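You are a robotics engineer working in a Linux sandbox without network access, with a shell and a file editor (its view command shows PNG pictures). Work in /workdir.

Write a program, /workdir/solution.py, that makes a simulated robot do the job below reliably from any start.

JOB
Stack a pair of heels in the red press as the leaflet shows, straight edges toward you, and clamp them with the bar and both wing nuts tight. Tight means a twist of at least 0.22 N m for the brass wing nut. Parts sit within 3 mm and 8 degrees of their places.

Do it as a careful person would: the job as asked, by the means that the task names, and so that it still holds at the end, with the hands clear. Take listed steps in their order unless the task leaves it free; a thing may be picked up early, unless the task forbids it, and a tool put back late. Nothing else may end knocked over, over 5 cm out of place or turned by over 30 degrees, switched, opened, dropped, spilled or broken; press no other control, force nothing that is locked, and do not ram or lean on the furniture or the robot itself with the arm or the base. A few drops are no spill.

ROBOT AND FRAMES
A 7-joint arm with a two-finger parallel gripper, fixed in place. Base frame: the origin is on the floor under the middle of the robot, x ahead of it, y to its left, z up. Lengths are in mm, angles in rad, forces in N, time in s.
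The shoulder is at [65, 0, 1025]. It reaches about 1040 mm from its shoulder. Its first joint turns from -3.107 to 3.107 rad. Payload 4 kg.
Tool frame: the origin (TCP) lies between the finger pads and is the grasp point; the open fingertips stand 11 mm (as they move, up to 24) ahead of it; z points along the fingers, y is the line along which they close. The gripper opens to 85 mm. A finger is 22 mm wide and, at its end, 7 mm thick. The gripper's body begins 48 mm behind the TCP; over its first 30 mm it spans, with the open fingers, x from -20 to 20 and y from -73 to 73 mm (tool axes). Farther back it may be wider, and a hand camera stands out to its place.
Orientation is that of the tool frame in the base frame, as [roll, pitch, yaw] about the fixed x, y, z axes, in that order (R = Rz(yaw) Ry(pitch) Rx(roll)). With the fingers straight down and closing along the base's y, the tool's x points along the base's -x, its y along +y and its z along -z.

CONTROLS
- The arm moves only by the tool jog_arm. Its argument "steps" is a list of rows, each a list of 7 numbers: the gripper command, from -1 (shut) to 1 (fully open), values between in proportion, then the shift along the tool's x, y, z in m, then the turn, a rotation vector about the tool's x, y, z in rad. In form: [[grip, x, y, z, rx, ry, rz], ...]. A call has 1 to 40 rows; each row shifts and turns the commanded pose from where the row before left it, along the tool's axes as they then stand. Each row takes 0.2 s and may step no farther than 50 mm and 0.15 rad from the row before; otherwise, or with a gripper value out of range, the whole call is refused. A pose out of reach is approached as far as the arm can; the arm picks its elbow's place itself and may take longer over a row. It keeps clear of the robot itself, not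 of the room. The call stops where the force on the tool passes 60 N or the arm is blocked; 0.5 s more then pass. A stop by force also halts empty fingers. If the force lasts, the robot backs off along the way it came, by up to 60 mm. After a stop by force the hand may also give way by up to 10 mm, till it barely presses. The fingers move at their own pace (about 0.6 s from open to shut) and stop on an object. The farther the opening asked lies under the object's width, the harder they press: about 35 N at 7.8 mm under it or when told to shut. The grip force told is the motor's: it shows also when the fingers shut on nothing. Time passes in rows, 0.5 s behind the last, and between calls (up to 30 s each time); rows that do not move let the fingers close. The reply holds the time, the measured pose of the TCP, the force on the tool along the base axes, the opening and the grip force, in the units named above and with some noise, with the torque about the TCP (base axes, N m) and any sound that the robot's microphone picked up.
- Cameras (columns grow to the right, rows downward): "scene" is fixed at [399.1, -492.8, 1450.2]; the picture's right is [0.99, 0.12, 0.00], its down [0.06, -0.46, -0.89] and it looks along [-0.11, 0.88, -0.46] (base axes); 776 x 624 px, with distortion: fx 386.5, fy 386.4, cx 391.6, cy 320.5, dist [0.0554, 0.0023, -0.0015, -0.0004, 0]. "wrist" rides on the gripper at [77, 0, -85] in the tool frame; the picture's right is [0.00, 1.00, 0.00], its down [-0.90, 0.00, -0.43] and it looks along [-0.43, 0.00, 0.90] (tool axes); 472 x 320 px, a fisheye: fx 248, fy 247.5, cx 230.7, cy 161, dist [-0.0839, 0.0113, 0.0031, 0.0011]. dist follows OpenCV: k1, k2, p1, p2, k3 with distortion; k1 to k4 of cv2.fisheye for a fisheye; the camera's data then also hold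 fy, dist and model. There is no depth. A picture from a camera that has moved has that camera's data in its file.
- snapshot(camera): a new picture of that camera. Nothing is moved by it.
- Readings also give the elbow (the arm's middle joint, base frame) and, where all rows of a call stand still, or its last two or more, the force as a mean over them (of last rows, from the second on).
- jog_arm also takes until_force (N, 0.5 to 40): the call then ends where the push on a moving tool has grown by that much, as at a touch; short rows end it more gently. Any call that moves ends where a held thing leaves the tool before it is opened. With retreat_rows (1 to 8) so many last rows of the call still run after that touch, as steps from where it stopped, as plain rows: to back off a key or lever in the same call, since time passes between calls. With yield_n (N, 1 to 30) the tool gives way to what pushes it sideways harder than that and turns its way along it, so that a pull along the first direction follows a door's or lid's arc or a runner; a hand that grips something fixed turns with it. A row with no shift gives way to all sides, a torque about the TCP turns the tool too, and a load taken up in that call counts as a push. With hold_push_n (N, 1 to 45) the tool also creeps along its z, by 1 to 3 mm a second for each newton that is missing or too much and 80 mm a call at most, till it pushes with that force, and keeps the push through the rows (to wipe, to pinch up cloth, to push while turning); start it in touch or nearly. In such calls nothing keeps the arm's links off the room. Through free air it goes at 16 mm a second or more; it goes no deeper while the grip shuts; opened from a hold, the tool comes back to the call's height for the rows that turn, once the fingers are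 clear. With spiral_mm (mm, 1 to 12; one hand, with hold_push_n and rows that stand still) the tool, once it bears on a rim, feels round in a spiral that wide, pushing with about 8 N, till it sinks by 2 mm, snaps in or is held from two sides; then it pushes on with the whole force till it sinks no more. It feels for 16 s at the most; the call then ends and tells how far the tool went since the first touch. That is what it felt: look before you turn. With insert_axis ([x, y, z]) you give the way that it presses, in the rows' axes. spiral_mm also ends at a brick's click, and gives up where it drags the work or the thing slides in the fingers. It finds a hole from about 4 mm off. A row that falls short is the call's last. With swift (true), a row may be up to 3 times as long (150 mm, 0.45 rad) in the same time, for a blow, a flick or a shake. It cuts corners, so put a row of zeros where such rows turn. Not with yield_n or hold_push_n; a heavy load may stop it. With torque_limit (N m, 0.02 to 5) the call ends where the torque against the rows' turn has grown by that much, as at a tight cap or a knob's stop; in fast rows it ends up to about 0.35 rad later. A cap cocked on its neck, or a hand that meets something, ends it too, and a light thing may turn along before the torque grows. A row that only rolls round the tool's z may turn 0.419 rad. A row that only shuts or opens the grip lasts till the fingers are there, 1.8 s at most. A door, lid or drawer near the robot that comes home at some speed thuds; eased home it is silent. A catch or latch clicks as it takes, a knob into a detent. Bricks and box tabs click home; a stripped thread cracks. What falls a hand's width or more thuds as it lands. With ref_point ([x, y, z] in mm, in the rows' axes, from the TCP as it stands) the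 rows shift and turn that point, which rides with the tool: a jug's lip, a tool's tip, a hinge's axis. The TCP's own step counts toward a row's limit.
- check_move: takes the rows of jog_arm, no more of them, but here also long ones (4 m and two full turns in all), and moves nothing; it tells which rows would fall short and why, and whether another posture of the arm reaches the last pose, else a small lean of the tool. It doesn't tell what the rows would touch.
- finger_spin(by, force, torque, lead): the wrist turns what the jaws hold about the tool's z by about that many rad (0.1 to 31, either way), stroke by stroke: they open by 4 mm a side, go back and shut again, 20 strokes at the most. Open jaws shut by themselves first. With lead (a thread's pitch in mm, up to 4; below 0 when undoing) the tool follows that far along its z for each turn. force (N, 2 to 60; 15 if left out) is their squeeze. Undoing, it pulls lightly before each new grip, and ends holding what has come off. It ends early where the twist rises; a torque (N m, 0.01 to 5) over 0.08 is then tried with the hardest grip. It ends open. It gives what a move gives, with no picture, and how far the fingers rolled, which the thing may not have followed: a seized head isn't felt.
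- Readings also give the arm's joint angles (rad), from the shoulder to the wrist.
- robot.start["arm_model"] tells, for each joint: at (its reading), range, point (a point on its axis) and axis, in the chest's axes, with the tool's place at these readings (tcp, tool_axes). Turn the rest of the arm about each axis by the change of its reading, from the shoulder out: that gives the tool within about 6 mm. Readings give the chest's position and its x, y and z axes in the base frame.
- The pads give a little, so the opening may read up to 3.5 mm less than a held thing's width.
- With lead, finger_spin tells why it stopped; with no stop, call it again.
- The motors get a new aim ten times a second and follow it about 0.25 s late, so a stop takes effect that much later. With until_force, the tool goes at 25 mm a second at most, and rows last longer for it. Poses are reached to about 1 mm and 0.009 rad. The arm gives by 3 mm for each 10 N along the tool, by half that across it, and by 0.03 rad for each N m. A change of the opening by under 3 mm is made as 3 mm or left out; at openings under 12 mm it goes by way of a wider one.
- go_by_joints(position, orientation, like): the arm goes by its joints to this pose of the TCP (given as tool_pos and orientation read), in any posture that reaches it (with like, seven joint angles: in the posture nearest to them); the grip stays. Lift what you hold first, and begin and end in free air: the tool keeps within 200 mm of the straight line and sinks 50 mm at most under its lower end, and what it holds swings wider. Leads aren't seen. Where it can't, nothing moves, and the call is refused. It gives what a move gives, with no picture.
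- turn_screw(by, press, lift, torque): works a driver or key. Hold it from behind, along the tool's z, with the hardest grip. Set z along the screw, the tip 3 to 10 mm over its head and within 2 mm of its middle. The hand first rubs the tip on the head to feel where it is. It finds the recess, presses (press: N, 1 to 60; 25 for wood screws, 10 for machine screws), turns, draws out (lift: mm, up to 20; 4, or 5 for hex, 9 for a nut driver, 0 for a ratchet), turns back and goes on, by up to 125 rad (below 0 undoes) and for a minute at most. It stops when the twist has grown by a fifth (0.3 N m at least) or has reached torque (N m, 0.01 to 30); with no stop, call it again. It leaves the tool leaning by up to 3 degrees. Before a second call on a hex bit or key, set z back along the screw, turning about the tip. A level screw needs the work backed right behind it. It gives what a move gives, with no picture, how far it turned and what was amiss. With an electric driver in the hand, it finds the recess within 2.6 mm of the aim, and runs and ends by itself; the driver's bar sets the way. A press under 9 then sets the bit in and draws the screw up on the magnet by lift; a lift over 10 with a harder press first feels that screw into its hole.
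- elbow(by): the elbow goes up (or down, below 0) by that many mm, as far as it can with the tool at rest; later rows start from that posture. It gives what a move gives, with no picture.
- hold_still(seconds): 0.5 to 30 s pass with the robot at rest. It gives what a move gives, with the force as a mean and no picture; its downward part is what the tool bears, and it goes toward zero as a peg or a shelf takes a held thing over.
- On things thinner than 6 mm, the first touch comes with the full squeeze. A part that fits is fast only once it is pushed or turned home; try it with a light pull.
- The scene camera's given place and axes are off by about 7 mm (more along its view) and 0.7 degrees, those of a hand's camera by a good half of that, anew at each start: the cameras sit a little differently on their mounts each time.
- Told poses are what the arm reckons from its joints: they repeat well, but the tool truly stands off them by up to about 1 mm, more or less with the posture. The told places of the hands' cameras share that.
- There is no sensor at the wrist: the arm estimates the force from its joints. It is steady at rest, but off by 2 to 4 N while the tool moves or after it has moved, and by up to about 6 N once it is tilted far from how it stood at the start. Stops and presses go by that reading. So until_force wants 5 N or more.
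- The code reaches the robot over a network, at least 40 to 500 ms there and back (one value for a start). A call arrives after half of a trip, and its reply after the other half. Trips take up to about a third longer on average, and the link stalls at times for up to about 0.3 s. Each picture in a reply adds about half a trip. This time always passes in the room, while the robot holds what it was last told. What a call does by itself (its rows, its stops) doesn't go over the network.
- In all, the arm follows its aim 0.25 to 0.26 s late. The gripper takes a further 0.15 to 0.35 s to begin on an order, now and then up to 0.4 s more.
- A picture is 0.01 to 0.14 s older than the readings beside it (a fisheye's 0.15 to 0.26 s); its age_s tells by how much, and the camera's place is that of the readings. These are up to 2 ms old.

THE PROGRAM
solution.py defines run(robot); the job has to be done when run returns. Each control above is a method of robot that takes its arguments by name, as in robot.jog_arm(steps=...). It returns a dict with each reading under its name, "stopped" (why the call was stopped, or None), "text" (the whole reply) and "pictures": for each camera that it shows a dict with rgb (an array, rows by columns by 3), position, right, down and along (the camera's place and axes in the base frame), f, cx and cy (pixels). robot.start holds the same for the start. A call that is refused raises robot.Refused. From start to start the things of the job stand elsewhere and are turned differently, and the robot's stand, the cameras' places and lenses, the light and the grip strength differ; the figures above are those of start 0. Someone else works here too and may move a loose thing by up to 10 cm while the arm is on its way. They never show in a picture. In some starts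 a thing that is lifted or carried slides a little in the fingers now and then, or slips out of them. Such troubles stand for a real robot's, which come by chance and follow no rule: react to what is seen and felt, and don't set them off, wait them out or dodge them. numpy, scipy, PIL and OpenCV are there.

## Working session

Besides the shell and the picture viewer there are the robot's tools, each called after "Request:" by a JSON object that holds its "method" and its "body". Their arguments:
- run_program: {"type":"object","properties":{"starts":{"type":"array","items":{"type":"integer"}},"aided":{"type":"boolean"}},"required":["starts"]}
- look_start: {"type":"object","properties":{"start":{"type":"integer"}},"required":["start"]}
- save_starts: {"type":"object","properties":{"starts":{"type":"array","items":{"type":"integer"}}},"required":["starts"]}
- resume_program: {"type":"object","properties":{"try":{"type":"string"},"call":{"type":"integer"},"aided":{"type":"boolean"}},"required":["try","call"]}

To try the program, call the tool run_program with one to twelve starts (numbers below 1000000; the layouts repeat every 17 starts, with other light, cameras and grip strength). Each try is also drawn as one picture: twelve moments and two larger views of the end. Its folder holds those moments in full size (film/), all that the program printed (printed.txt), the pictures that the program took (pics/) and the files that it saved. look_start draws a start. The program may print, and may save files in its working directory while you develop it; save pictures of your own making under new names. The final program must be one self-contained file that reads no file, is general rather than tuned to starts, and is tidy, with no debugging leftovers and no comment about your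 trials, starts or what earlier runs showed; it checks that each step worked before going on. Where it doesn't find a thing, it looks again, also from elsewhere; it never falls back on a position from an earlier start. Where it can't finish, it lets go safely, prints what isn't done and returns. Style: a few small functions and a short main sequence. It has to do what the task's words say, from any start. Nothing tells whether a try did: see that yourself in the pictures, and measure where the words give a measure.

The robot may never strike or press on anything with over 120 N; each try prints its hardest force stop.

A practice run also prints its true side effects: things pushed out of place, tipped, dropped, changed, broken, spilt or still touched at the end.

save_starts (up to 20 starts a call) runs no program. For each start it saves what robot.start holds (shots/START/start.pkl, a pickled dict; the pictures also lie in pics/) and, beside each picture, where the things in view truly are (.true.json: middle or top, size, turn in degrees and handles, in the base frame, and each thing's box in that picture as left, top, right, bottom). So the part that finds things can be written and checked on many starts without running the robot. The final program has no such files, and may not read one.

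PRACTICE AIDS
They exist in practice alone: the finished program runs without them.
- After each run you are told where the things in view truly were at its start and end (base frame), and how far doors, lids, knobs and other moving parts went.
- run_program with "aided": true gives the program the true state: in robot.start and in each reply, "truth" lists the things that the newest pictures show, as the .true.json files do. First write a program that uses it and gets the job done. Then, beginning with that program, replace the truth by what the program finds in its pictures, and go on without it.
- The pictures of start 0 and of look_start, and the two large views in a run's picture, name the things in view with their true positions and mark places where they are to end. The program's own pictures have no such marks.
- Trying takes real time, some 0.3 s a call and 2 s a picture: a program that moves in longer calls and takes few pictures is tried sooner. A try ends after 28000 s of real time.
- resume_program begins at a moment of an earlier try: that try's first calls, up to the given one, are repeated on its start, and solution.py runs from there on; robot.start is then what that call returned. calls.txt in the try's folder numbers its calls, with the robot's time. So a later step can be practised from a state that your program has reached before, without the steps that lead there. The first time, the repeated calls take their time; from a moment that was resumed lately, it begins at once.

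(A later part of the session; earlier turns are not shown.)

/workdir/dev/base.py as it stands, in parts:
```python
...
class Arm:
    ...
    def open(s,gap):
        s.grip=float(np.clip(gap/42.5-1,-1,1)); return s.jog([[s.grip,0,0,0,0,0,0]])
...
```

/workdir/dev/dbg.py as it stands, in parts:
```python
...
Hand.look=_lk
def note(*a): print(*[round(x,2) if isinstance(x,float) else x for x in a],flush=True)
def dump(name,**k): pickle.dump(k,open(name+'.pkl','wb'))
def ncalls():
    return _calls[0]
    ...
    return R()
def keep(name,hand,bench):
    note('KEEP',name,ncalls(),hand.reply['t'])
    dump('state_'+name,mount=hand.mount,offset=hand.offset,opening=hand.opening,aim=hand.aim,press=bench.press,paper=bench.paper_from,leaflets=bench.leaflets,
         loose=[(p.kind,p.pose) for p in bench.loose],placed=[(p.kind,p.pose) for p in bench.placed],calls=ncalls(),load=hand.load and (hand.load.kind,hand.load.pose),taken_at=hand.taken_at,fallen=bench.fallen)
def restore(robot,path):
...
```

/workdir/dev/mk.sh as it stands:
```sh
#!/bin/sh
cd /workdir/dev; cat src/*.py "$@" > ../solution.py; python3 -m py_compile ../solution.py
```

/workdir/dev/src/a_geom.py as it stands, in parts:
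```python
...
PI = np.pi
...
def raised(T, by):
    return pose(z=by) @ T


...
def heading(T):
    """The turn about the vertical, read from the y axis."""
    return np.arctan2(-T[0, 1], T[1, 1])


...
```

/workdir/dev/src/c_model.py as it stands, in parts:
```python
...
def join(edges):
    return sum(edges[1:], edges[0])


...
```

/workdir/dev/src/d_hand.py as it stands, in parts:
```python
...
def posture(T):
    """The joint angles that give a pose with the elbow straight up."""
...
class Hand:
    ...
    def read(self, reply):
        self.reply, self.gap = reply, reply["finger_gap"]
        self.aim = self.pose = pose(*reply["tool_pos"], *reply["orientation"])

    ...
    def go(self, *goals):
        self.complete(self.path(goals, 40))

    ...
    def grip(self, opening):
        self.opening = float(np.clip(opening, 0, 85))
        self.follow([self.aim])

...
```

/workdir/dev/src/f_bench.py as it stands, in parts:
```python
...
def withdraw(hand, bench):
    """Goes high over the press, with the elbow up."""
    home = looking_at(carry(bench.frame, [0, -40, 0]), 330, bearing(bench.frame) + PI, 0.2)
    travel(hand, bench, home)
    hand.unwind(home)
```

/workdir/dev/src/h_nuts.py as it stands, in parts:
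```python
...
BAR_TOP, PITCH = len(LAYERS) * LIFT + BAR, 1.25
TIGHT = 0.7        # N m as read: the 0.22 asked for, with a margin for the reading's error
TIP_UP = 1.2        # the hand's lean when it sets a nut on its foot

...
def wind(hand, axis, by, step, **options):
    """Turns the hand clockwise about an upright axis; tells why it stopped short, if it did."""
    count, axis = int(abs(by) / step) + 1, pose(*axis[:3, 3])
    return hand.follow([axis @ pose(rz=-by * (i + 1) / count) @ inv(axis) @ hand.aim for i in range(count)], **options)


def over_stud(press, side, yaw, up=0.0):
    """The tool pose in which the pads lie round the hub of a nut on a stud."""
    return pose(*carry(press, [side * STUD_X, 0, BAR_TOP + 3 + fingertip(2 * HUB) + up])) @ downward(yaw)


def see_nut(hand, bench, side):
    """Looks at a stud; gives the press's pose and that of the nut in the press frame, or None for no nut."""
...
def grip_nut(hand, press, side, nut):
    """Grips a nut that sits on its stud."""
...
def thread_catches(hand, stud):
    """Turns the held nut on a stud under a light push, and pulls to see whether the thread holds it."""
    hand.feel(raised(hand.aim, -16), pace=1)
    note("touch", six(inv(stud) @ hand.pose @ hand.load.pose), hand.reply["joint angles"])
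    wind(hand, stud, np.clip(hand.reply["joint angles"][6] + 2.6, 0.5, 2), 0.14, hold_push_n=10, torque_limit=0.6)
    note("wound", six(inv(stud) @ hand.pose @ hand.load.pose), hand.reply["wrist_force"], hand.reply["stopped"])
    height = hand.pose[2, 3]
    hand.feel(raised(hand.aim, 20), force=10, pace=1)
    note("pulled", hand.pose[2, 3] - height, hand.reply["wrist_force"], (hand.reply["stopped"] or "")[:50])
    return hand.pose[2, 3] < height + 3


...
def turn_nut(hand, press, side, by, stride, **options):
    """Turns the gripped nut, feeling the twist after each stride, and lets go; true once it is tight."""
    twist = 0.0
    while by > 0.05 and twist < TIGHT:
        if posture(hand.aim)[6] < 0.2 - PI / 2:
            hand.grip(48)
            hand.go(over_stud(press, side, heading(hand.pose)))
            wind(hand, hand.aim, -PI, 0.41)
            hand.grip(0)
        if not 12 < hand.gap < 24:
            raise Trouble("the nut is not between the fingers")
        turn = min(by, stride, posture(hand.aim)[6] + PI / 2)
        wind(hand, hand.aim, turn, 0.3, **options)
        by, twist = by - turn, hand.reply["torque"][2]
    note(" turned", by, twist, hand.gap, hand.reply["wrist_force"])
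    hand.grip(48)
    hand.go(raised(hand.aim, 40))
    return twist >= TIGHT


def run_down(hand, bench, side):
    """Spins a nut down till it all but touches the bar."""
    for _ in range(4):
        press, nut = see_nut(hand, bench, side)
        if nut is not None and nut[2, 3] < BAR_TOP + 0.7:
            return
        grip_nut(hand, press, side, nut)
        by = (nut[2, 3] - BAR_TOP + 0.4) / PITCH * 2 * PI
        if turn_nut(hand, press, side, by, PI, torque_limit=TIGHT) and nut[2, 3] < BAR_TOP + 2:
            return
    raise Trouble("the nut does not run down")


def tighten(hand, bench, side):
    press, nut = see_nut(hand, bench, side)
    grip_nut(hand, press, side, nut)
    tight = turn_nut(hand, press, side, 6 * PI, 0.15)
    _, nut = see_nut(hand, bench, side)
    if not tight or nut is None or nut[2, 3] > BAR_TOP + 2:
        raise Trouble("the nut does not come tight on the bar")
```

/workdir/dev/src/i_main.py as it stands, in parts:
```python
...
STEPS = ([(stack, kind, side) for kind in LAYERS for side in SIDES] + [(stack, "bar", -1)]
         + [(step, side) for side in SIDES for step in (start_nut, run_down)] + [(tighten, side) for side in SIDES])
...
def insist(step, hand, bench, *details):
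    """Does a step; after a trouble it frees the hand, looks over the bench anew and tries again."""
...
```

```bash
cd /workdir/runs/034_start11; head -12 printed.txt | cut -c1-200; awk '$1>=572 && $1<=668' log.txt | grep -E "wind|grip|turn_nut" | cut -c1-200 | awk '{print}' | sed -E 's/ jog n[0-9]+ d\[[^]]*\]//; s/\{\} //' | tail -70
```

```text
[('nut', -86, 82, 7, 94, 21, 42, 0.97), ('nut', -92, 4, 56, 156, -43, 75, 0.92)]
nut -1 0.84 [-95.81   0.07  50.59   0.     0.    64.75] 585.1
touch [ 0.21  0.11  6.6   0.   -0.11 64.63] [1.236, 0.806, 0.182, 1.393, -0.166, 0.958, -0.665]
wound [ -0.16  -0.46   5.19   0.11  -0.   -46.35] [-0.7, -1.6, 7.3] None
pulled 0.0 [0.9, 0.2, -2.4] stopped in row 14: the force on the tool changed b
KEEP start_nut-1 360 603.1
nut -1 0.83 [-95.8    0.15  50.13   0.     0.   134.73] 617.5
 turned 0.0 0.01 16.8 [1.0, 0.2, -1.5]
nut -1 0.87 [-95.88   0.08  43.7    0.     0.    60.52] 729.8
KEEP run_down-1 425 729.8
nut 1 0.02 [96.   -0.   49.31  0.    0.   91.58] 738.4
shift nut yaw 3.14 w 20 lean 0.3 [-79.09  74.48] [-180.   40.] 2.62
572 1036.5 feel<grip_nut {'until_force': 12} [295.1, 508.0, 823.1] F[-1.4, -0.3, -0.2] T[-0.06, -0.21, 0.16] g48.0/0.1  []
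573 1038.2 grip<grip_nut [295.1, 508.1, 823.2] F[-1.2, -0.1, -0.1] T[-0.02, -0.2, 0.14] g16.8/30.7  ['mean force: [-1.24, -0.22, -0.14]']
574 1038.9 wind<turn_nut [295.1, 508.0, 823.2] F[-1.0, -1.7, 0.2] T[0.27, -0.12, 0.05] g16.8/30.6  []
575 1039.7 wind<turn_nut [295.0, 508.0, 823.2] F[-0.2, -0.7, -1.3] T[0.03, -0.11, 0.05] g16.8/31.2  []
576 1040.4 wind<turn_nut [295.0, 508.0, 823.1] F[0.4, -1.6, -0.7] T[0.11, -0.08, 0.02] g16.8/30.9  []
577 1041.1 wind<turn_nut [295.0, 508.0, 823.1] F[-0.1, -1.8, 1.8] T[0.18, 0.07, 0.09] g16.8/30.8  []
578 1042.3 grip<turn_nut [295.0, 508.0, 823.2] F[0.1, -1.6, 1.9] T[0.19, 0.09, 0.08] g48.0/0.1  ['mean force: [-0.01, -1.73, 1.8]']
580 1046.2 wind<turn_nut [295.4, 508.8, 823.6] F[0.1, -1.0, -1.6] T[0.12, -0.12, -0.04] g48.0/0.0  []
581 1048.1 grip<turn_nut [295.0, 508.2, 823.2] F[-0.4, -1.8, -1.4] T[0.2, -0.16, 0.0] g16.8/31.1  ['mean force: [-0.34, -1.59, -1.63]']
582 1048.8 wind<turn_nut [295.0, 508.2, 823.1] F[0.5, -0.3, 0.6] T[0.09, -0.1, 0.0] g16.8/30.7  []
583 1049.5 wind<turn_nut [295.0, 508.2, 823.1] F[-1.0, -1.6, -0.2] T[0.22, -0.29, 0.09] g16.8/31.1  []
584 1050.3 wind<turn_nut [294.9, 508.2, 823.1] F[-0.3, -0.2, 0.0] T[0.15, -0.14, 0.04] g16.8/30.4  []
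585 1051.0 wind<turn_nut [294.9, 508.2, 823.0] F[0.7, -1.4, 0.8] T[0.28, -0.16, 0.07] g16.8/31.1  []
586 1051.8 wind<turn_nut [294.8, 508.2, 823.0] F[0.1, -0.1, 0.4] T[0.11, -0.27, 0.12] g16.8/30.5  []
587 1053.3 wind<turn_nut [294.9, 508.2, 823.0] F[0.1, -1.7, 0.7] T[0.28, 0.0, 0.24] g16.8/30.5  []
588 1054.0 wind<turn_nut [294.9, 508.2, 822.9] F[0.3, -0.9, -2.7] T[0.29, 0.0, 0.27] g16.8/30.9  []
589 1054.8 wind<turn_nut [294.9, 508.2, 822.9] F[1.4, -0.3, -2.7] T[0.09, 0.06, 0.17] g16.8/30.5  []
590 1055.5 wind<turn_nut [294.8, 508.2, 822.9] F[0.9, -0.7, -4.9] T[0.18, 0.05, 0.2] g16.8/30.3  []
591 1056.4 wind<turn_nut [294.8, 508.2, 822.9] F[-1.4, -0.7, -6.7] T[0.2, -0.29, 0.06] g16.8/30.8  []
592 1057.1 wind<turn_nut [294.8, 508.3, 822.8] F[1.4, -2.0, -4.6] T[0.34, 0.19, 0.01] g16.8/31.2  []
593 1057.9 wind<turn_nut [294.7, 508.3, 822.8] F[-0.1, -0.2, -2.6] T[0.24, -0.09, 0.05] g16.8/30.6  []
594 1058.6 wind<turn_nut [294.7, 508.4, 822.9] F[0.1, -0.9, -3.1] T[0.11, -0.07, 0.28] g16.8/30.7  []
595 1059.3 wind<turn_nut [294.9, 508.4, 823.2] F[0.8, -0.4, -2.7] T[0.12, 0.11, 0.05] g16.8/30.2  []
596 1060.1 wind<turn_nut [295.3, 508.6, 823.3] F[-0.7, -0.5, -0.7] T[0.13, -0.19, -0.02] g16.0/30.6  []
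597 1060.8 wind<turn_nut [294.9, 508.3, 823.4] F[0.5, -1.5, -1.6] T[0.15, -0.08, 0.21] g16.0/30.7  []
598 1061.6 wind<turn_nut [294.8, 508.3, 823.4] F[1.0, -1.6, -0.6] T[0.06, -0.21, 1.0] g17.2/30.3  []
599 1063.7 grip<turn_nut [294.7, 508.3, 823.3] F[1.4, -2.5, -1.0] T[0.35, 0.12, 0.04] g48.0/0.1  ['mean force: [0.55, -2.36, -2.08]']
611 1093.6 feel<grip_nut {'until_force': 12} [430.5, 371.6, 822.1] F[0.1, 0.2, -0.2] T[-0.06, -0.01, 0.17] g48.0/0.2  []
612 1095.3 grip<grip_nut [430.9, 371.7, 822.4] F[0.4, 0.3, -0.4] T[-0.08, -0.27, 0.18] g16.8/30.8  ['mean force: [0.23, 0.15, -0.23]']
613 1096.0 wind<turn_nut [430.8, 371.6, 822.4] F[1.6, -1.3, -0.1] T[0.13, 0.13, 0.26] g16.8/30.7  []
614 1096.8 wind<turn_nut [430.7, 371.3, 822.4] F[-0.4, -1.2, 0.8] T[0.04, -0.11, 0.02] g16.0/30.6  []
615 1097.5 wind<turn_nut [430.6, 371.5, 822.3] F[0.8, -1.5, 0.4] T[0.17, -0.08, 0.29] g16.0/30.9  []
616 1098.3 wind<turn_nut [430.5, 371.6, 822.3] F[0.2, -0.9, -1.1] T[0.18, -0.04, 0.3] g16.0/30.8  []
617 1099.0 wind<turn_nut [430.4, 371.6, 822.3] F[-0.4, -0.7, -1.2] T[0.2, -0.18, 0.31] g16.0/30.4  []
618 1099.8 wind<turn_nut [430.3, 371.7, 822.3] F[-0.3, -0.3, 0.3] T[0.07, -0.17, 0.37] g16.0/30.8  []
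619 1100.5 wind<turn_nut [430.3, 372.0, 822.2] F[1.1, -1.3, 0.9] T[0.22, 0.02, 0.4] g16.0/31.1  []
620 1101.2 wind<turn_nut [430.1, 372.0, 822.2] F[1.4, 1.5, -1.5] T[0.29, -0.05, 0.3] g16.0/30.5  []
621 1102.0 wind<turn_nut [430.0, 372.0, 822.2] F[3.2, 1.3, -1.2] T[0.4, -0.03, 0.32] g16.0/30.8  []
622 1102.7 wind<turn_nut [430.1, 372.1, 822.2] F[0.8, 1.4, -1.6] T[0.31, -0.17, 0.41] g16.0/30.7  []
623 1103.5 wind<turn_nut [429.8, 372.4, 822.2] F[1.2, 0.3, -1.0] T[0.3, -0.01, 0.35] g16.4/30.7  []
624 1104.2 wind<turn_nut [429.8, 372.5, 822.2] F[0.8, 0.7, -1.1] T[0.61, -0.34, 0.51] g16.4/30.7  []
625 1105.0 wind<turn_nut [429.8, 372.6, 822.2] F[-0.9, 0.9, -0.6] T[0.44, -0.33, 0.62] g16.4/30.9  []
626 1105.7 wind<turn_nut [429.8, 372.6, 822.2] F[-1.3, 1.3, -0.3] T[0.55, -0.55, 0.66] g16.4/31.1  []
627 1106.5 wind<turn_nut [429.8, 372.7, 822.2] F[0.5, 2.0, -1.9] T[0.47, -0.29, 0.6] g16.4/31.2  []
628 1107.2 wind<turn_nut [429.8, 372.8, 822.2] F[0.2, 1.5, 1.0] T[0.45, -0.24, 0.78] g16.8/30.2  []
629 1108.3 grip<turn_nut [430.8, 371.6, 822.6] F[-0.2, -0.5, -0.8] T[0.07, -0.15, 0.01] g48.4/0.1  ['mean force: [0.21, 0.18, -0.97]']
638 1125.9 feel<grip_nut {'until_force': 12} [294.9, 507.2, 822.2] F[0.3, -0.2, -0.1] T[0.02, -0.1, 0.16] g48.4/0.0  []
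639 1127.5 grip<grip_nut [294.4, 507.4, 822.3] F[-1.3, 0.8, 0.3] T[0.11, -0.06, 0.02] g16.8/30.9  ['mean force: [-0.41, 0.41, -0.5]']
640 1128.3 wind<turn_nut [294.3, 507.5, 822.3] F[-2.9, 1.8, -1.6] T[0.31, -0.21, 0.16] g16.8/31.2  []
641 1129.2 wind<turn_nut [294.2, 507.6, 822.3] F[-3.4, 2.0, -1.3] T[0.17, -0.39, 0.05] g16.0/30.9  []
642 1129.9 wind<turn_nut [294.1, 507.7, 822.3] F[-2.2, 2.5, -0.3] T[0.01, -0.07, 0.3] g16.0/30.6  []
643 1130.7 wind<turn_nut [294.6, 507.8, 822.2] F[-1.6, 2.4, -0.6] T[-0.1, 0.17, 1.03] g18.1/30.5  []
644 1131.8 grip<turn_nut [295.2, 506.4, 822.1] F[1.4, -0.6, -0.6] T[0.32, 0.1, -0.04] g48.4/0.1  ['mean force: [-0.36, 0.36, -1.55]']
653 1151.4 feel<grip_nut {'until_force': 12} [429.9, 370.2, 821.7] F[-0.5, -0.1, -3.3] T[-0.08, -0.18, 0.16] g48.4/0.1  []
654 1153.1 grip<grip_nut [430.1, 372.5, 821.8] F[1.3, 2.3, -3.1] T[0.13, -0.23, 0.04] g16.8/30.9  ['mean force: [0.76, 1.73, -3.14]']
655 1153.9 wind<turn_nut [429.1, 372.7, 821.7] F[0.0, 0.4, 0.1] T[0.39, -0.12, 0.13] g16.8/31.3  []
656 1154.7 wind<turn_nut [429.6, 372.7, 821.8] F[-1.4, 1.4, 0.0] T[0.26, -0.25, 0.0] g16.0/30.4  []
657 1155.4 wind<turn_nut [430.1, 372.7, 822.1] F[0.9, 2.1, -1.6] T[0.14, -0.12, 0.21] g16.0/30.4  []
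658 1156.2 wind<turn_nut [430.2, 372.6, 822.1] F[-0.3, 0.1, -0.9] T[0.39, -0.31, 0.66] g16.4/30.6  []
659 1157.3 grip<turn_nut [430.1, 370.6, 822.1] F[-0.5, -1.6, -0.5] T[0.21, -0.11, 0.06] g48.4/0.1  ['mean force: [-0.3, -1.08, -0.89]']
661 1161.3 wind<turn_nut [430.3, 370.7, 822.3] F[0.1, -2.2, -0.7] T[0.23, -0.08, 0.08] g48.4/0.1  []
662 1162.5 grip<turn_nut [430.9, 372.3, 822.5] F[3.0, 1.2, -0.5] T[0.2, -0.09, 0.47] g16.8/31.1  ['mean force: [1.64, -0.31, -0.73]']
663 1163.2 wind<turn_nut [430.9, 372.3, 822.5] F[2.1, 2.9, 0.0] T[-0.07, -0.54, 0.73] g16.8/30.6  []
664 1164.8 grip<turn_nut [430.8, 372.4, 822.4] F[-0.5, 0.0, 0.2] T[-0.1, -0.18, 0.17] g48.4/0.0  ['mean force: [-0.58, 0.01, -0.01]']
```

```bash
cd /workdir/runs; python3 - <<'E'
import re,glob
for r in ['025_start0','025_start2']+[f'027_start{s}' for s in (3,4,6,7)]:
    L=open(r+'/printed.txt').read().split('KEEP step13')[1].split('\n')
    out=[]
    for l in L:
        w=l.split()
        if l.startswith(' stroke'): out.append(f"{float(w[2]):.2f}"+('*' if float(w[3])>17 else ''))
        elif l.startswith('nut'):
            n=re.findall(r'-?\d+\.?\d*',l); out.append(f"[z{n[4]} a{float(n[7]):.0f}]")
        elif l.startswith('KEEP'): out.append('\n   ')
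    print(r,' '.join(out))
E
```

```text
025_start0 [z44.47 a119] 0.05 0.05 0.35 0.14 0.11 0.43 0.24 0.50 0.27 0.35 0.25 0.20 0.29 0.29 0.35 0.48 0.36 0.32 0.40 0.34 0.56 0.37 0.50 0.48 0.44 0.26 0.22 0.42 0.22 0.25 0.54 0.42 0.31 0.42 0.34 0.36 0.45 0.68 [z42.9 a17] 
    [z44.35 a144] 0.42 0.24 0.04 0.22 0.21 0.41 0.10 0.20 0.40 0.15 0.30 0.21 0.08 0.37 0.26 0.24 0.44 0.21 0.34 0.25 0.27 0.35 0.08 0.32 0.38 0.23 0.21 0.17 0.44 0.41 0.32 0.21 0.22 0.26 0.31 0.49 0.16 0.50 0.53 0.33 
    [z43.31 a52] 0.30 0.45 0.50 0.39 0.30 0.43 0.13 0.37 0.26 0.46 0.28 0.42 0.20 0.44 0.31 0.09 0.37 0.18 0.36 0.28 0.26 0.30 0.26 0.12 0.46 0.34 0.50 0.37 0.45 0.34 0.14 0.34 0.16 0.41 0.62 0.55 0.35 0.36 0.49 0.26 
    [z43.34 a8] 0.51 0.49 0.48 0.40 0.41 0.62 0.20 0.51 0.32 0.20 0.60 0.67 [z43.32 a4]
025_start2 [z44.6 a96] -0.05 0.07 0.44 0.34 0.16 0.23 0.27 0.31 0.36 0.33 0.30 0.43 0.27 0.15 0.33 0.29 0.30 0.37 0.24 0.27 0.10 0.38 0.35 0.43 0.39 0.24 0.15 0.28 0.38 0.41 0.15 0.36 0.42 0.37 0.31 0.22 0.32 0.43 0.37 0.32 
    [z43.09 a15] 0.45 0.49 0.36 0.29 0.28 0.45 0.27 0.40 0.34 0.42 0.50 0.46 0.44 0.27 0.36 0.33 0.45 0.29 0.24 0.38 0.27 0.38 0.27 0.48 0.29 0.55 0.48 0.29 0.32 0.35 0.27 0.33 0.36 0.50 0.24 0.44 0.31 0.32 0.52 0.40 
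    [z42.87 a2] 0.46 0.26 0.51 0.36 0.26 0.29 0.55 0.38 0.41 0.39 0.43 0.36 0.47 0.13 0.52 0.47 0.44 0.42 0.23 0.34 0.60 0.28 0.41 0.41 0.26 0.52 0.50 0.44 0.45 0.32 0.52 0.39 0.39 0.39 0.30 0.39 0.32 0.40 0.34 0.61 
    [z42.79 a-9] 0.39 0.42 0.41 0.56 0.31 0.51 0.31 0.25 0.47 0.36 0.66 [z42.91 a169] 
    [z44.02 a152] 0.29 0.14 0.09 0.13 0.18 0.14 0.06 0.14 -0.02 0.08 0.10 0.35 0.15 0.06 0.26 0.09 0.07 0.09 0.22 0.07 0.17 0.23 0.17 0.23 0.23 0.07 0.19 0.14 0.15 0.23 0.19 0.27 0.19 0.18 0.27 0.27 0.08 0.28 0.06 0.36 
    [z43.1 a44] 0.26 0.54 0.15 0.07 0.11 0.07 0.00 0.26 0.16 0.27 0.00 0.24 0.09 0.26 0.18 0.48 0.28 0.34 0.53 0.15 0.26 0.29 0.32 0.22 0.24 0.49 0.17 0.24 0.19 0.51 0.20 0.33 0.34 0.09 0.39 0.39 0.15 0.39* 0.53 0.20 
    [z43.14 a5] 0.27 0.32 0.48 0.28 0.38 0.32 0.28 0.17 0.33 0.21 0.33 0.40 0.57 0.20 0.32 0.46 0.34 0.42 0.60 0.28 0.50 0.42 0.32 0.22 0.70* [z43.08 a-0]
027_start3 [z44.06 a95] -0.09 -0.03 -0.11 -0.01 0.07 0.07 0.00 0.07 0.00 -0.14 0.14 -0.08 0.00 -0.12 -0.11 0.05 -0.04 -0.08 -0.10 -0.03 -0.06 -0.09 -0.08 0.07 0.60* 0.81* [z43.31 a84] 
    [z43.79 a-2] -0.09 -0.13 0.10 0.10 -0.01 0.09 0.15 0.05 0.09 0.15 0.12 0.30 0.21 0.39 0.36 0.34 0.37 0.40 0.54 0.44 0.67* 0.68* 0.73* [z43.4 a13]
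027_start4 [z43.77 a101] 0.25 0.27 0.21 0.14 0.11 0.20 0.18 0.04 0.00 0.17 0.17 0.13 0.07 0.20 0.24 0.13 -0.03 -0.07 0.04 0.08 0.06 0.18 0.15 0.05 0.36 0.72 [z43.01 a87] 
    [z43.58 a-4] 0.16 0.19 0.28 0.49 0.33 0.31 0.44 0.38 0.22 0.37 0.55 0.48 0.50 0.54 0.63 0.68 0.53 0.66 0.57 0.82 [z43.27 a35]
027_start6 [z43.67 a71] 0.17 0.26 0.24 0.36 0.34 0.32 0.19 0.13 0.08 0.18 0.11 0.09 0.15 0.17 0.04 0.19 0.18 0.05 0.13 0.07 -0.03 0.47 0.93* [z43.41 a87] 
    [z43.88 a151] 0.30 0.23 0.29 0.23 0.15 0.23 0.24 0.21 0.53 0.58 0.51 0.47 0.67 0.66 0.67 0.76 [z43.35 a44]
027_start7 [z43.8 a66] 0.04 0.02 -0.01 -0.02 -0.04 -0.11 -0.13 0.04 0.01 -0.04 -0.25 -0.12 0.02 -0.09 0.04 -0.14 0.02 -0.05 -0.05 -0.20 0.16 0.39 0.55* 0.56* 0.84* [z43.24 a67] 
    [z43.62 a46] 0.07 -0.15 0.08 0.13 0.12 0.13 0.11 0.02 0.11 0.12 0.09 0.21 0.21 0.21 0.17 0.17 0.21 0.38 0.41 0.33 0.56 0.38 0.71* [z43.41 a60]
```

```bash
cd /workdir/dev && cat > e25.py <<'E'

def strides(hand,bench,side,total,step,limit):
    press,nut=see_nut(hand,bench,side); grip_nut(hand,press,side,nut); out=[]; s=np.sign(total)
    for i in range(int(abs(total)/step)):
        if s*posture(hand.aim)[6] < -2.2:
            hand.grip(48); hand.go(over_stud(press, side, heading(hand.pose))); wind(hand, hand.aim, -s*PI, 0.41); hand.grip(0); out.append('|')
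        wind(hand,hand.aim,s*step,0.3); t=hand.reply['torque'][2]
        out.append(f"{t:.2f}"+('*' if hand.gap>17 else '')+('!' if 'crack' in hand.reply['text'] else ''))
        if s*t>limit: break
    note('side',side,total,' '.join(out))
    hand.grip(48); hand.go(raised(hand.aim,40))
def run(robot):
    hand,bench=restore(robot,'034_start11/state_tighten1')
    strides(hand,bench,1,5,0.15,1.4)
    strides(hand,bench,1,-9,0.3,3)
    see_nut(hand,bench,1)
    strides(hand,bench,-1,1.5,0.15,1.0)
    strides(hand,bench,-1,-9,0.3,3)
    see_nut(hand,bench,-1)
    strides(hand,bench,1,14,0.2,1.0)
    see_nut(hand,bench,1)
    strides(hand,bench,-1,14,0.2,1.2)
    see_nut(hand,bench,-1)
    withdraw(hand,bench)
E
./mk.sh dbg.py e25.py; tail -3 ../runs/034_start11/calls.txt
```

```text
669 1178.2 s jog_arm
670 1181.1 s go_by_joints
671 1181.8 s jog_arm
```

Request:
{"method": "resume_program", "body": {"try": "034_start11", "call": 668}}

```text
start 11: the program ran to its end; ended at 1478 s after 252 calls; force stops 0; side effects: none; picture: runs/035_start11/film.png
truly, at the start (base frame, mm): cream heel lift middle [254.0, 713.0, 744.0], turned -106.0 degrees; cream heel lift middle [446.0, 181.0, 744.0], turned 146.0 degrees; orange heel lift middle [516.0, 307.0, 744.0], turned 53.0 degrees; orange heel lift middle [69.0, 602.0, 744.0], turned 3.0 degrees; brown heel lift middle [149.0, 487.0, 744.0], turned 48.0 degrees; brown heel lift middle [554.0, 213.0, 744.0], turned 55.0 degrees; black top piece middle [512.0, 456.0, 744.0], turned 54.0 degrees; black top piece middle [102.0, 757.0, 744.0], turned -36.0 degrees; press bar middle [310.0, 312.0, 746.0], turned 126.0 degrees; brass wing nut middle [226.0, 612.0, 748.0], turned -172.0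 degrees; brass wing nut middle [357.0, 547.0, 748.0], turned -3.0 degrees
truly, at the end (base frame, mm): cream heel lift middle [391.0, 415.0, 756.0], turned -45.0 degrees; cream heel lift middle [337.0, 470.0, 756.0], turned -45.0 degrees; orange heel lift middle [391.0, 415.0, 764.0], turned -45.0 degrees; orange heel lift middle [336.0, 470.0, 764.0], turned -45.0 degrees; brown heel lift middle [336.0, 469.0, 772.0], turned -45.0 degrees; brown heel lift middle [392.0, 414.0, 772.0], turned -45.0 degrees; black top piece middle [335.0, 469.0, 780.0], turned -45.0 degrees; black top piece middle [391.0, 413.0, 780.0], turned -45.0 degrees; press bar middle [364.0, 441.0, 790.0], turned -45.0 degrees; brass wing nut middle [295.0, 508.0, 806.0], turned -42.0 degrees; brass wing nut middle [431.0, 373.0, 806.0], turned 146.0 degrees; heel leaflet middle [556.0, 634.0, 873.0], turned -45.0 degrees
nut 1 0.84 [95.88  0.04 43.35  0.    0.   28.67] 1173.1
side 1 5 0.24 0.12 0.36 0.84 0.60 0.97* 1.31* 1.66*
nut 1 0.8 [95.94  0.06 43.15  0.    0.    1.08] 1190.5
side 1 -9 0.16 -0.73 -0.48* -0.60* -0.44 -0.28 -0.21 -0.05 -0.21 -0.05 -0.10 -0.16 -0.09 | -0.12 0.01 -0.07 -0.15 -0.18 -0.20 -0.19 -0.07 0.08 -0.02 -0.02 | -0.08 -0.04 0.04 0.09 0.03 0.01
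nut 1 0.79 [ 95.87  -0.05  44.64   0.     0.   131.29] 1248.5
nut -1 0.83 [-95.9    0.08  43.28   0.     0.    91.24] 1257.1
side -1 1.5 0.05 0.01 0.23 0.38 0.31 0.42 0.50 0.54 0.53 0.72
nut -1 0.78 [-95.9    0.08  43.06   0.     0.    36.05] 1281.1
side -1 -9 -0.05 -0.50 -0.23 -0.13 -0.10 0.02 0.04 0.01 0.09 -0.12 -0.04 -0.04 | -0.07 -0.03 -0.07 0.02 -0.06 -0.20 0.09 0.03 -0.02 0.00 0.11 | -0.02 -0.05 0.02 -0.01 -0.03 -0.02 -0.09
nut -1 0.74 [-95.88   0.22  44.54   0.     0.   -12.48] 1336.5
nut 1 0.8 [ 95.85   0.02  44.88   0.     0.   131.82] 1345.0
side 1 14 0.25 0.14 0.24 0.12 -0.01 0.00 0.14 0.05 0.05 0.16 0.07 0.11 0.07 0.04 0.00 | -0.05 0.11 0.07 0.10 -0.03 0.01 0.02 0.11 0.27 0.17 0.23 0.20 0.07 0.04 -0.02 -0.03 | 0.06 -0.01 0.07 0.12 0.03 0.02 0.00 0.04 0.19 0.15 0.15 0.01 0.24 1.32*
nut 1 0.79 [95.88  0.06 43.22  0.    0.    9.59] 1407.5
nut -1 0.82 [-95.88   0.12  44.62   0.     0.   167.69] 1416.1
side -1 14 0.34 0.23 0.25 0.08 0.05 0.11 0.11 0.05 0.21 0.15 0.24 0.13 0.23 0.05 -0.04 0.03 0.10 | 0.16 0.14 0.17 0.08 0.13 0.14 0.32 0.33 0.13 0.24 0.05 0.16 0.25 0.35 0.41 | 1.09* 1.89*
nut -1 0.79 [-95.93   0.01  43.47   0.     0.     3.11] 1468.5
```

```bash
cd /workdir/dev && python3 - <<'E'
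def sub(p,*pairs):
    s=open('src/'+p).read()
    for a,b in pairs:
        assert s.count(a)==1,(p,a,s.count(a))
        s=s.replace(a,b)
    open('src/'+p,'w').write(s)
sub('h_nuts.py',
('''TIGHT = 0.7        # N m as read: the 0.22 asked for, with a margin for the reading's error
''','''TIGHT = 1.05        # N m as read: the 0.22 asked for, on top of the reading's error and the rub of the bar
'''),
('''    twist = 0.0
    while by > 0.05 and twist < TIGHT:
''','''    tight = False; log=[]
    while by > 0.05 and not tight:
'''),
('''        if not 12 < hand.gap < 24:
''','''        if not 12 < hand.gap < 30:
'''),
('''        by, twist = by - turn, hand.reply["torque"][2]
    note(" turned", by, twist, hand.gap, hand.reply["wrist_force"])
''','''        by -= turn
        pried_open = hand.gap > 25      # the wings force the jaws apart: a weak grip gives no more twist
        tight = hand.reply["torque"][2] > (TIGHT / 2 if pried_open else TIGHT)
        log.append(f'{hand.reply["torque"][2]:.2f}/{hand.gap:.0f}')
    note(" turned", by, hand.reply["finger_force"], *log[-16:])
'''),
('    return twist >= TIGHT\n','    return tight\n'),
('torque_limit=TIGHT','torque_limit=0.6'),
('6 * PI, 0.15)','6 * PI, 0.12)'))
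E
cat > e26.py <<'E'

def run(robot):
    hand,bench=restore(robot,'031_start16/state_step13')
    for step,*d in STEPS[13:]+[(tighten,-1),(tighten,1)]:
        insist(step,hand,bench,*d)
    withdraw(hand,bench)
E
./mk.sh dbg.py e26.py
```

```text
(no output)
```

Request:
{"method": "resume_program", "body": {"try": "031_start16", "call": 538}}

```text
start 16: the program ran to its end; ended at 1262 s after 155 calls; force stops 0; side effects: none; picture: runs/036_start16/film.png
truly, at the start (base frame, mm): cream heel lift middle [410.0, 523.0, 744.0], turned 111.0 degrees; cream heel lift middle [481.0, 115.0, 744.0], turned -108.0 degrees; orange heel lift middle [576.0, 368.0, 744.0], turned 142.0 degrees; orange heel lift middle [239.0, 637.0, 744.0], turned -41.0 degrees; brown heel lift middle [136.0, 533.0, 744.0], turned -59.0 degrees; brown heel lift middle [691.0, 318.0, 744.0], turned 157.0 degrees; black top piece middle [572.0, 187.0, 744.0], turned 174.0 degrees; black top piece middle [217.0, 477.0, 744.0], turned 13.0 degrees; press bar middle [325.0, 298.0, 746.0], turned 104.0 degrees; brass wing nut middle [502.0, 301.0, 748.0], turned 11.0 degrees; brass wing nut middle [292.0, 538.0, 748.0], turned 100.0 degrees; heel leaflet middle [552.0, 618.0, 873.0], turned -45.0 degrees
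truly, at the end (base frame, mm): cream heel lift middle [427.0, 380.0, 756.0], turned -45.0 degrees; cream heel lift middle [373.0, 435.0, 756.0], turned -45.0 degrees; orange heel lift middle [372.0, 434.0, 764.0], turned -46.0 degrees; orange heel lift middle [427.0, 380.0, 764.0], turned -45.0 degrees; brown heel lift middle [371.0, 433.0, 772.0], turned -46.0 degrees; brown heel lift middle [426.0, 379.0, 772.0], turned -45.0 degrees; black top piece middle [425.0, 378.0, 780.0], turned -45.0 degrees; black top piece middle [370.0, 432.0, 780.0], turned -46.0 degrees; press bar middle [398.0, 406.0, 790.0], turned -45.0 degrees; brass wing nut middle [466.0, 337.0, 806.0], turned -6.0 degrees; brass wing nut middle [330.0, 473.0, 806.0], turned -177.0 degrees; heel leaflet middle [552.0, 618.0, 873.0], turned -45.0 degrees
nut -1 0.82 [-95.91  -0.08  43.69   0.     0.    45.09] 1036.8
 turned 15.01 19.7 -0.13/17 -0.04/17 -0.08/17 -0.05/16 -0.08/16 0.17/16 0.31/17 0.39/17 0.40/18 0.62/19 0.77/19 0.74/20 0.85/22 0.84/22 0.90/23 1.06/25
nut -1 0.85 [-95.94  -0.08  43.16   0.     0.    48.77] 1095.6
nut 1 0.89 [95.91 -0.03 44.06  0.    0.   58.47] 1113.6
 turned 14.77 19.2 0.28/16 0.34/17 0.40/17 0.47/17 0.36/17 0.55/17 0.59/17 0.55/17 0.52/17 0.64/17 0.63/18 0.76/18 0.66/19 0.85/20 0.84/21 1.06/22
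nut 1 0.88 [95.87 -0.04 43.23  0.    0.   43.98] 1167.3
nut -1 0.87 [-95.92  -0.08  43.25   0.     0.    49.16] 1176.5
 turned 18.13 19.5 0.07/17 -0.02/16 -0.08/16 0.17/16 0.78/19 1.13/22
nut -1 0.83 [-95.92  -0.09  43.28   0.     0.    48.3 ] 1203.2
nut 1 0.83 [95.92 -0.05 43.19  0.    0.   44.02] 1220.8
 turned 18.01 19.8 0.02/17 -0.03/16 -0.03/16 0.26/16 0.75/19 0.86/22 1.14/24
nut 1 0.89 [95.91 -0.04 43.44  0.    0.   38.46] 1252.1
```

```bash
cd /workdir/dev && python3 - <<'E'
p='dbg.py'; s=open(p).read()
if 'QUIET' not in s:
    s=s.replace('''def note(*a): print(*[round(x,2) if isinstance(x,float) else x for x in a],flush=True)''',
'''def note(*a):  # QUIET
    t=' '.join(str(round(x,2) if isinstance(x,float) else x) for x in a)
    open('notes.txt','a').write(t+'\\n')
    if t.startswith(('missed','nudge','spiral','not ',' turned')): print(t[:130],flush=True)''')
    s=s.replace("def keep(name,hand,bench):\n","def keep(name,hand,bench):\n    if name.startswith('trouble'): print('  call',ncalls())\n")
open(p,'w').write(s)
E
./mk.sh dbg.py && rm -rf src_037 && cp -r src src_037 && grep -c "" ../solution.py
```

```text
1347
```

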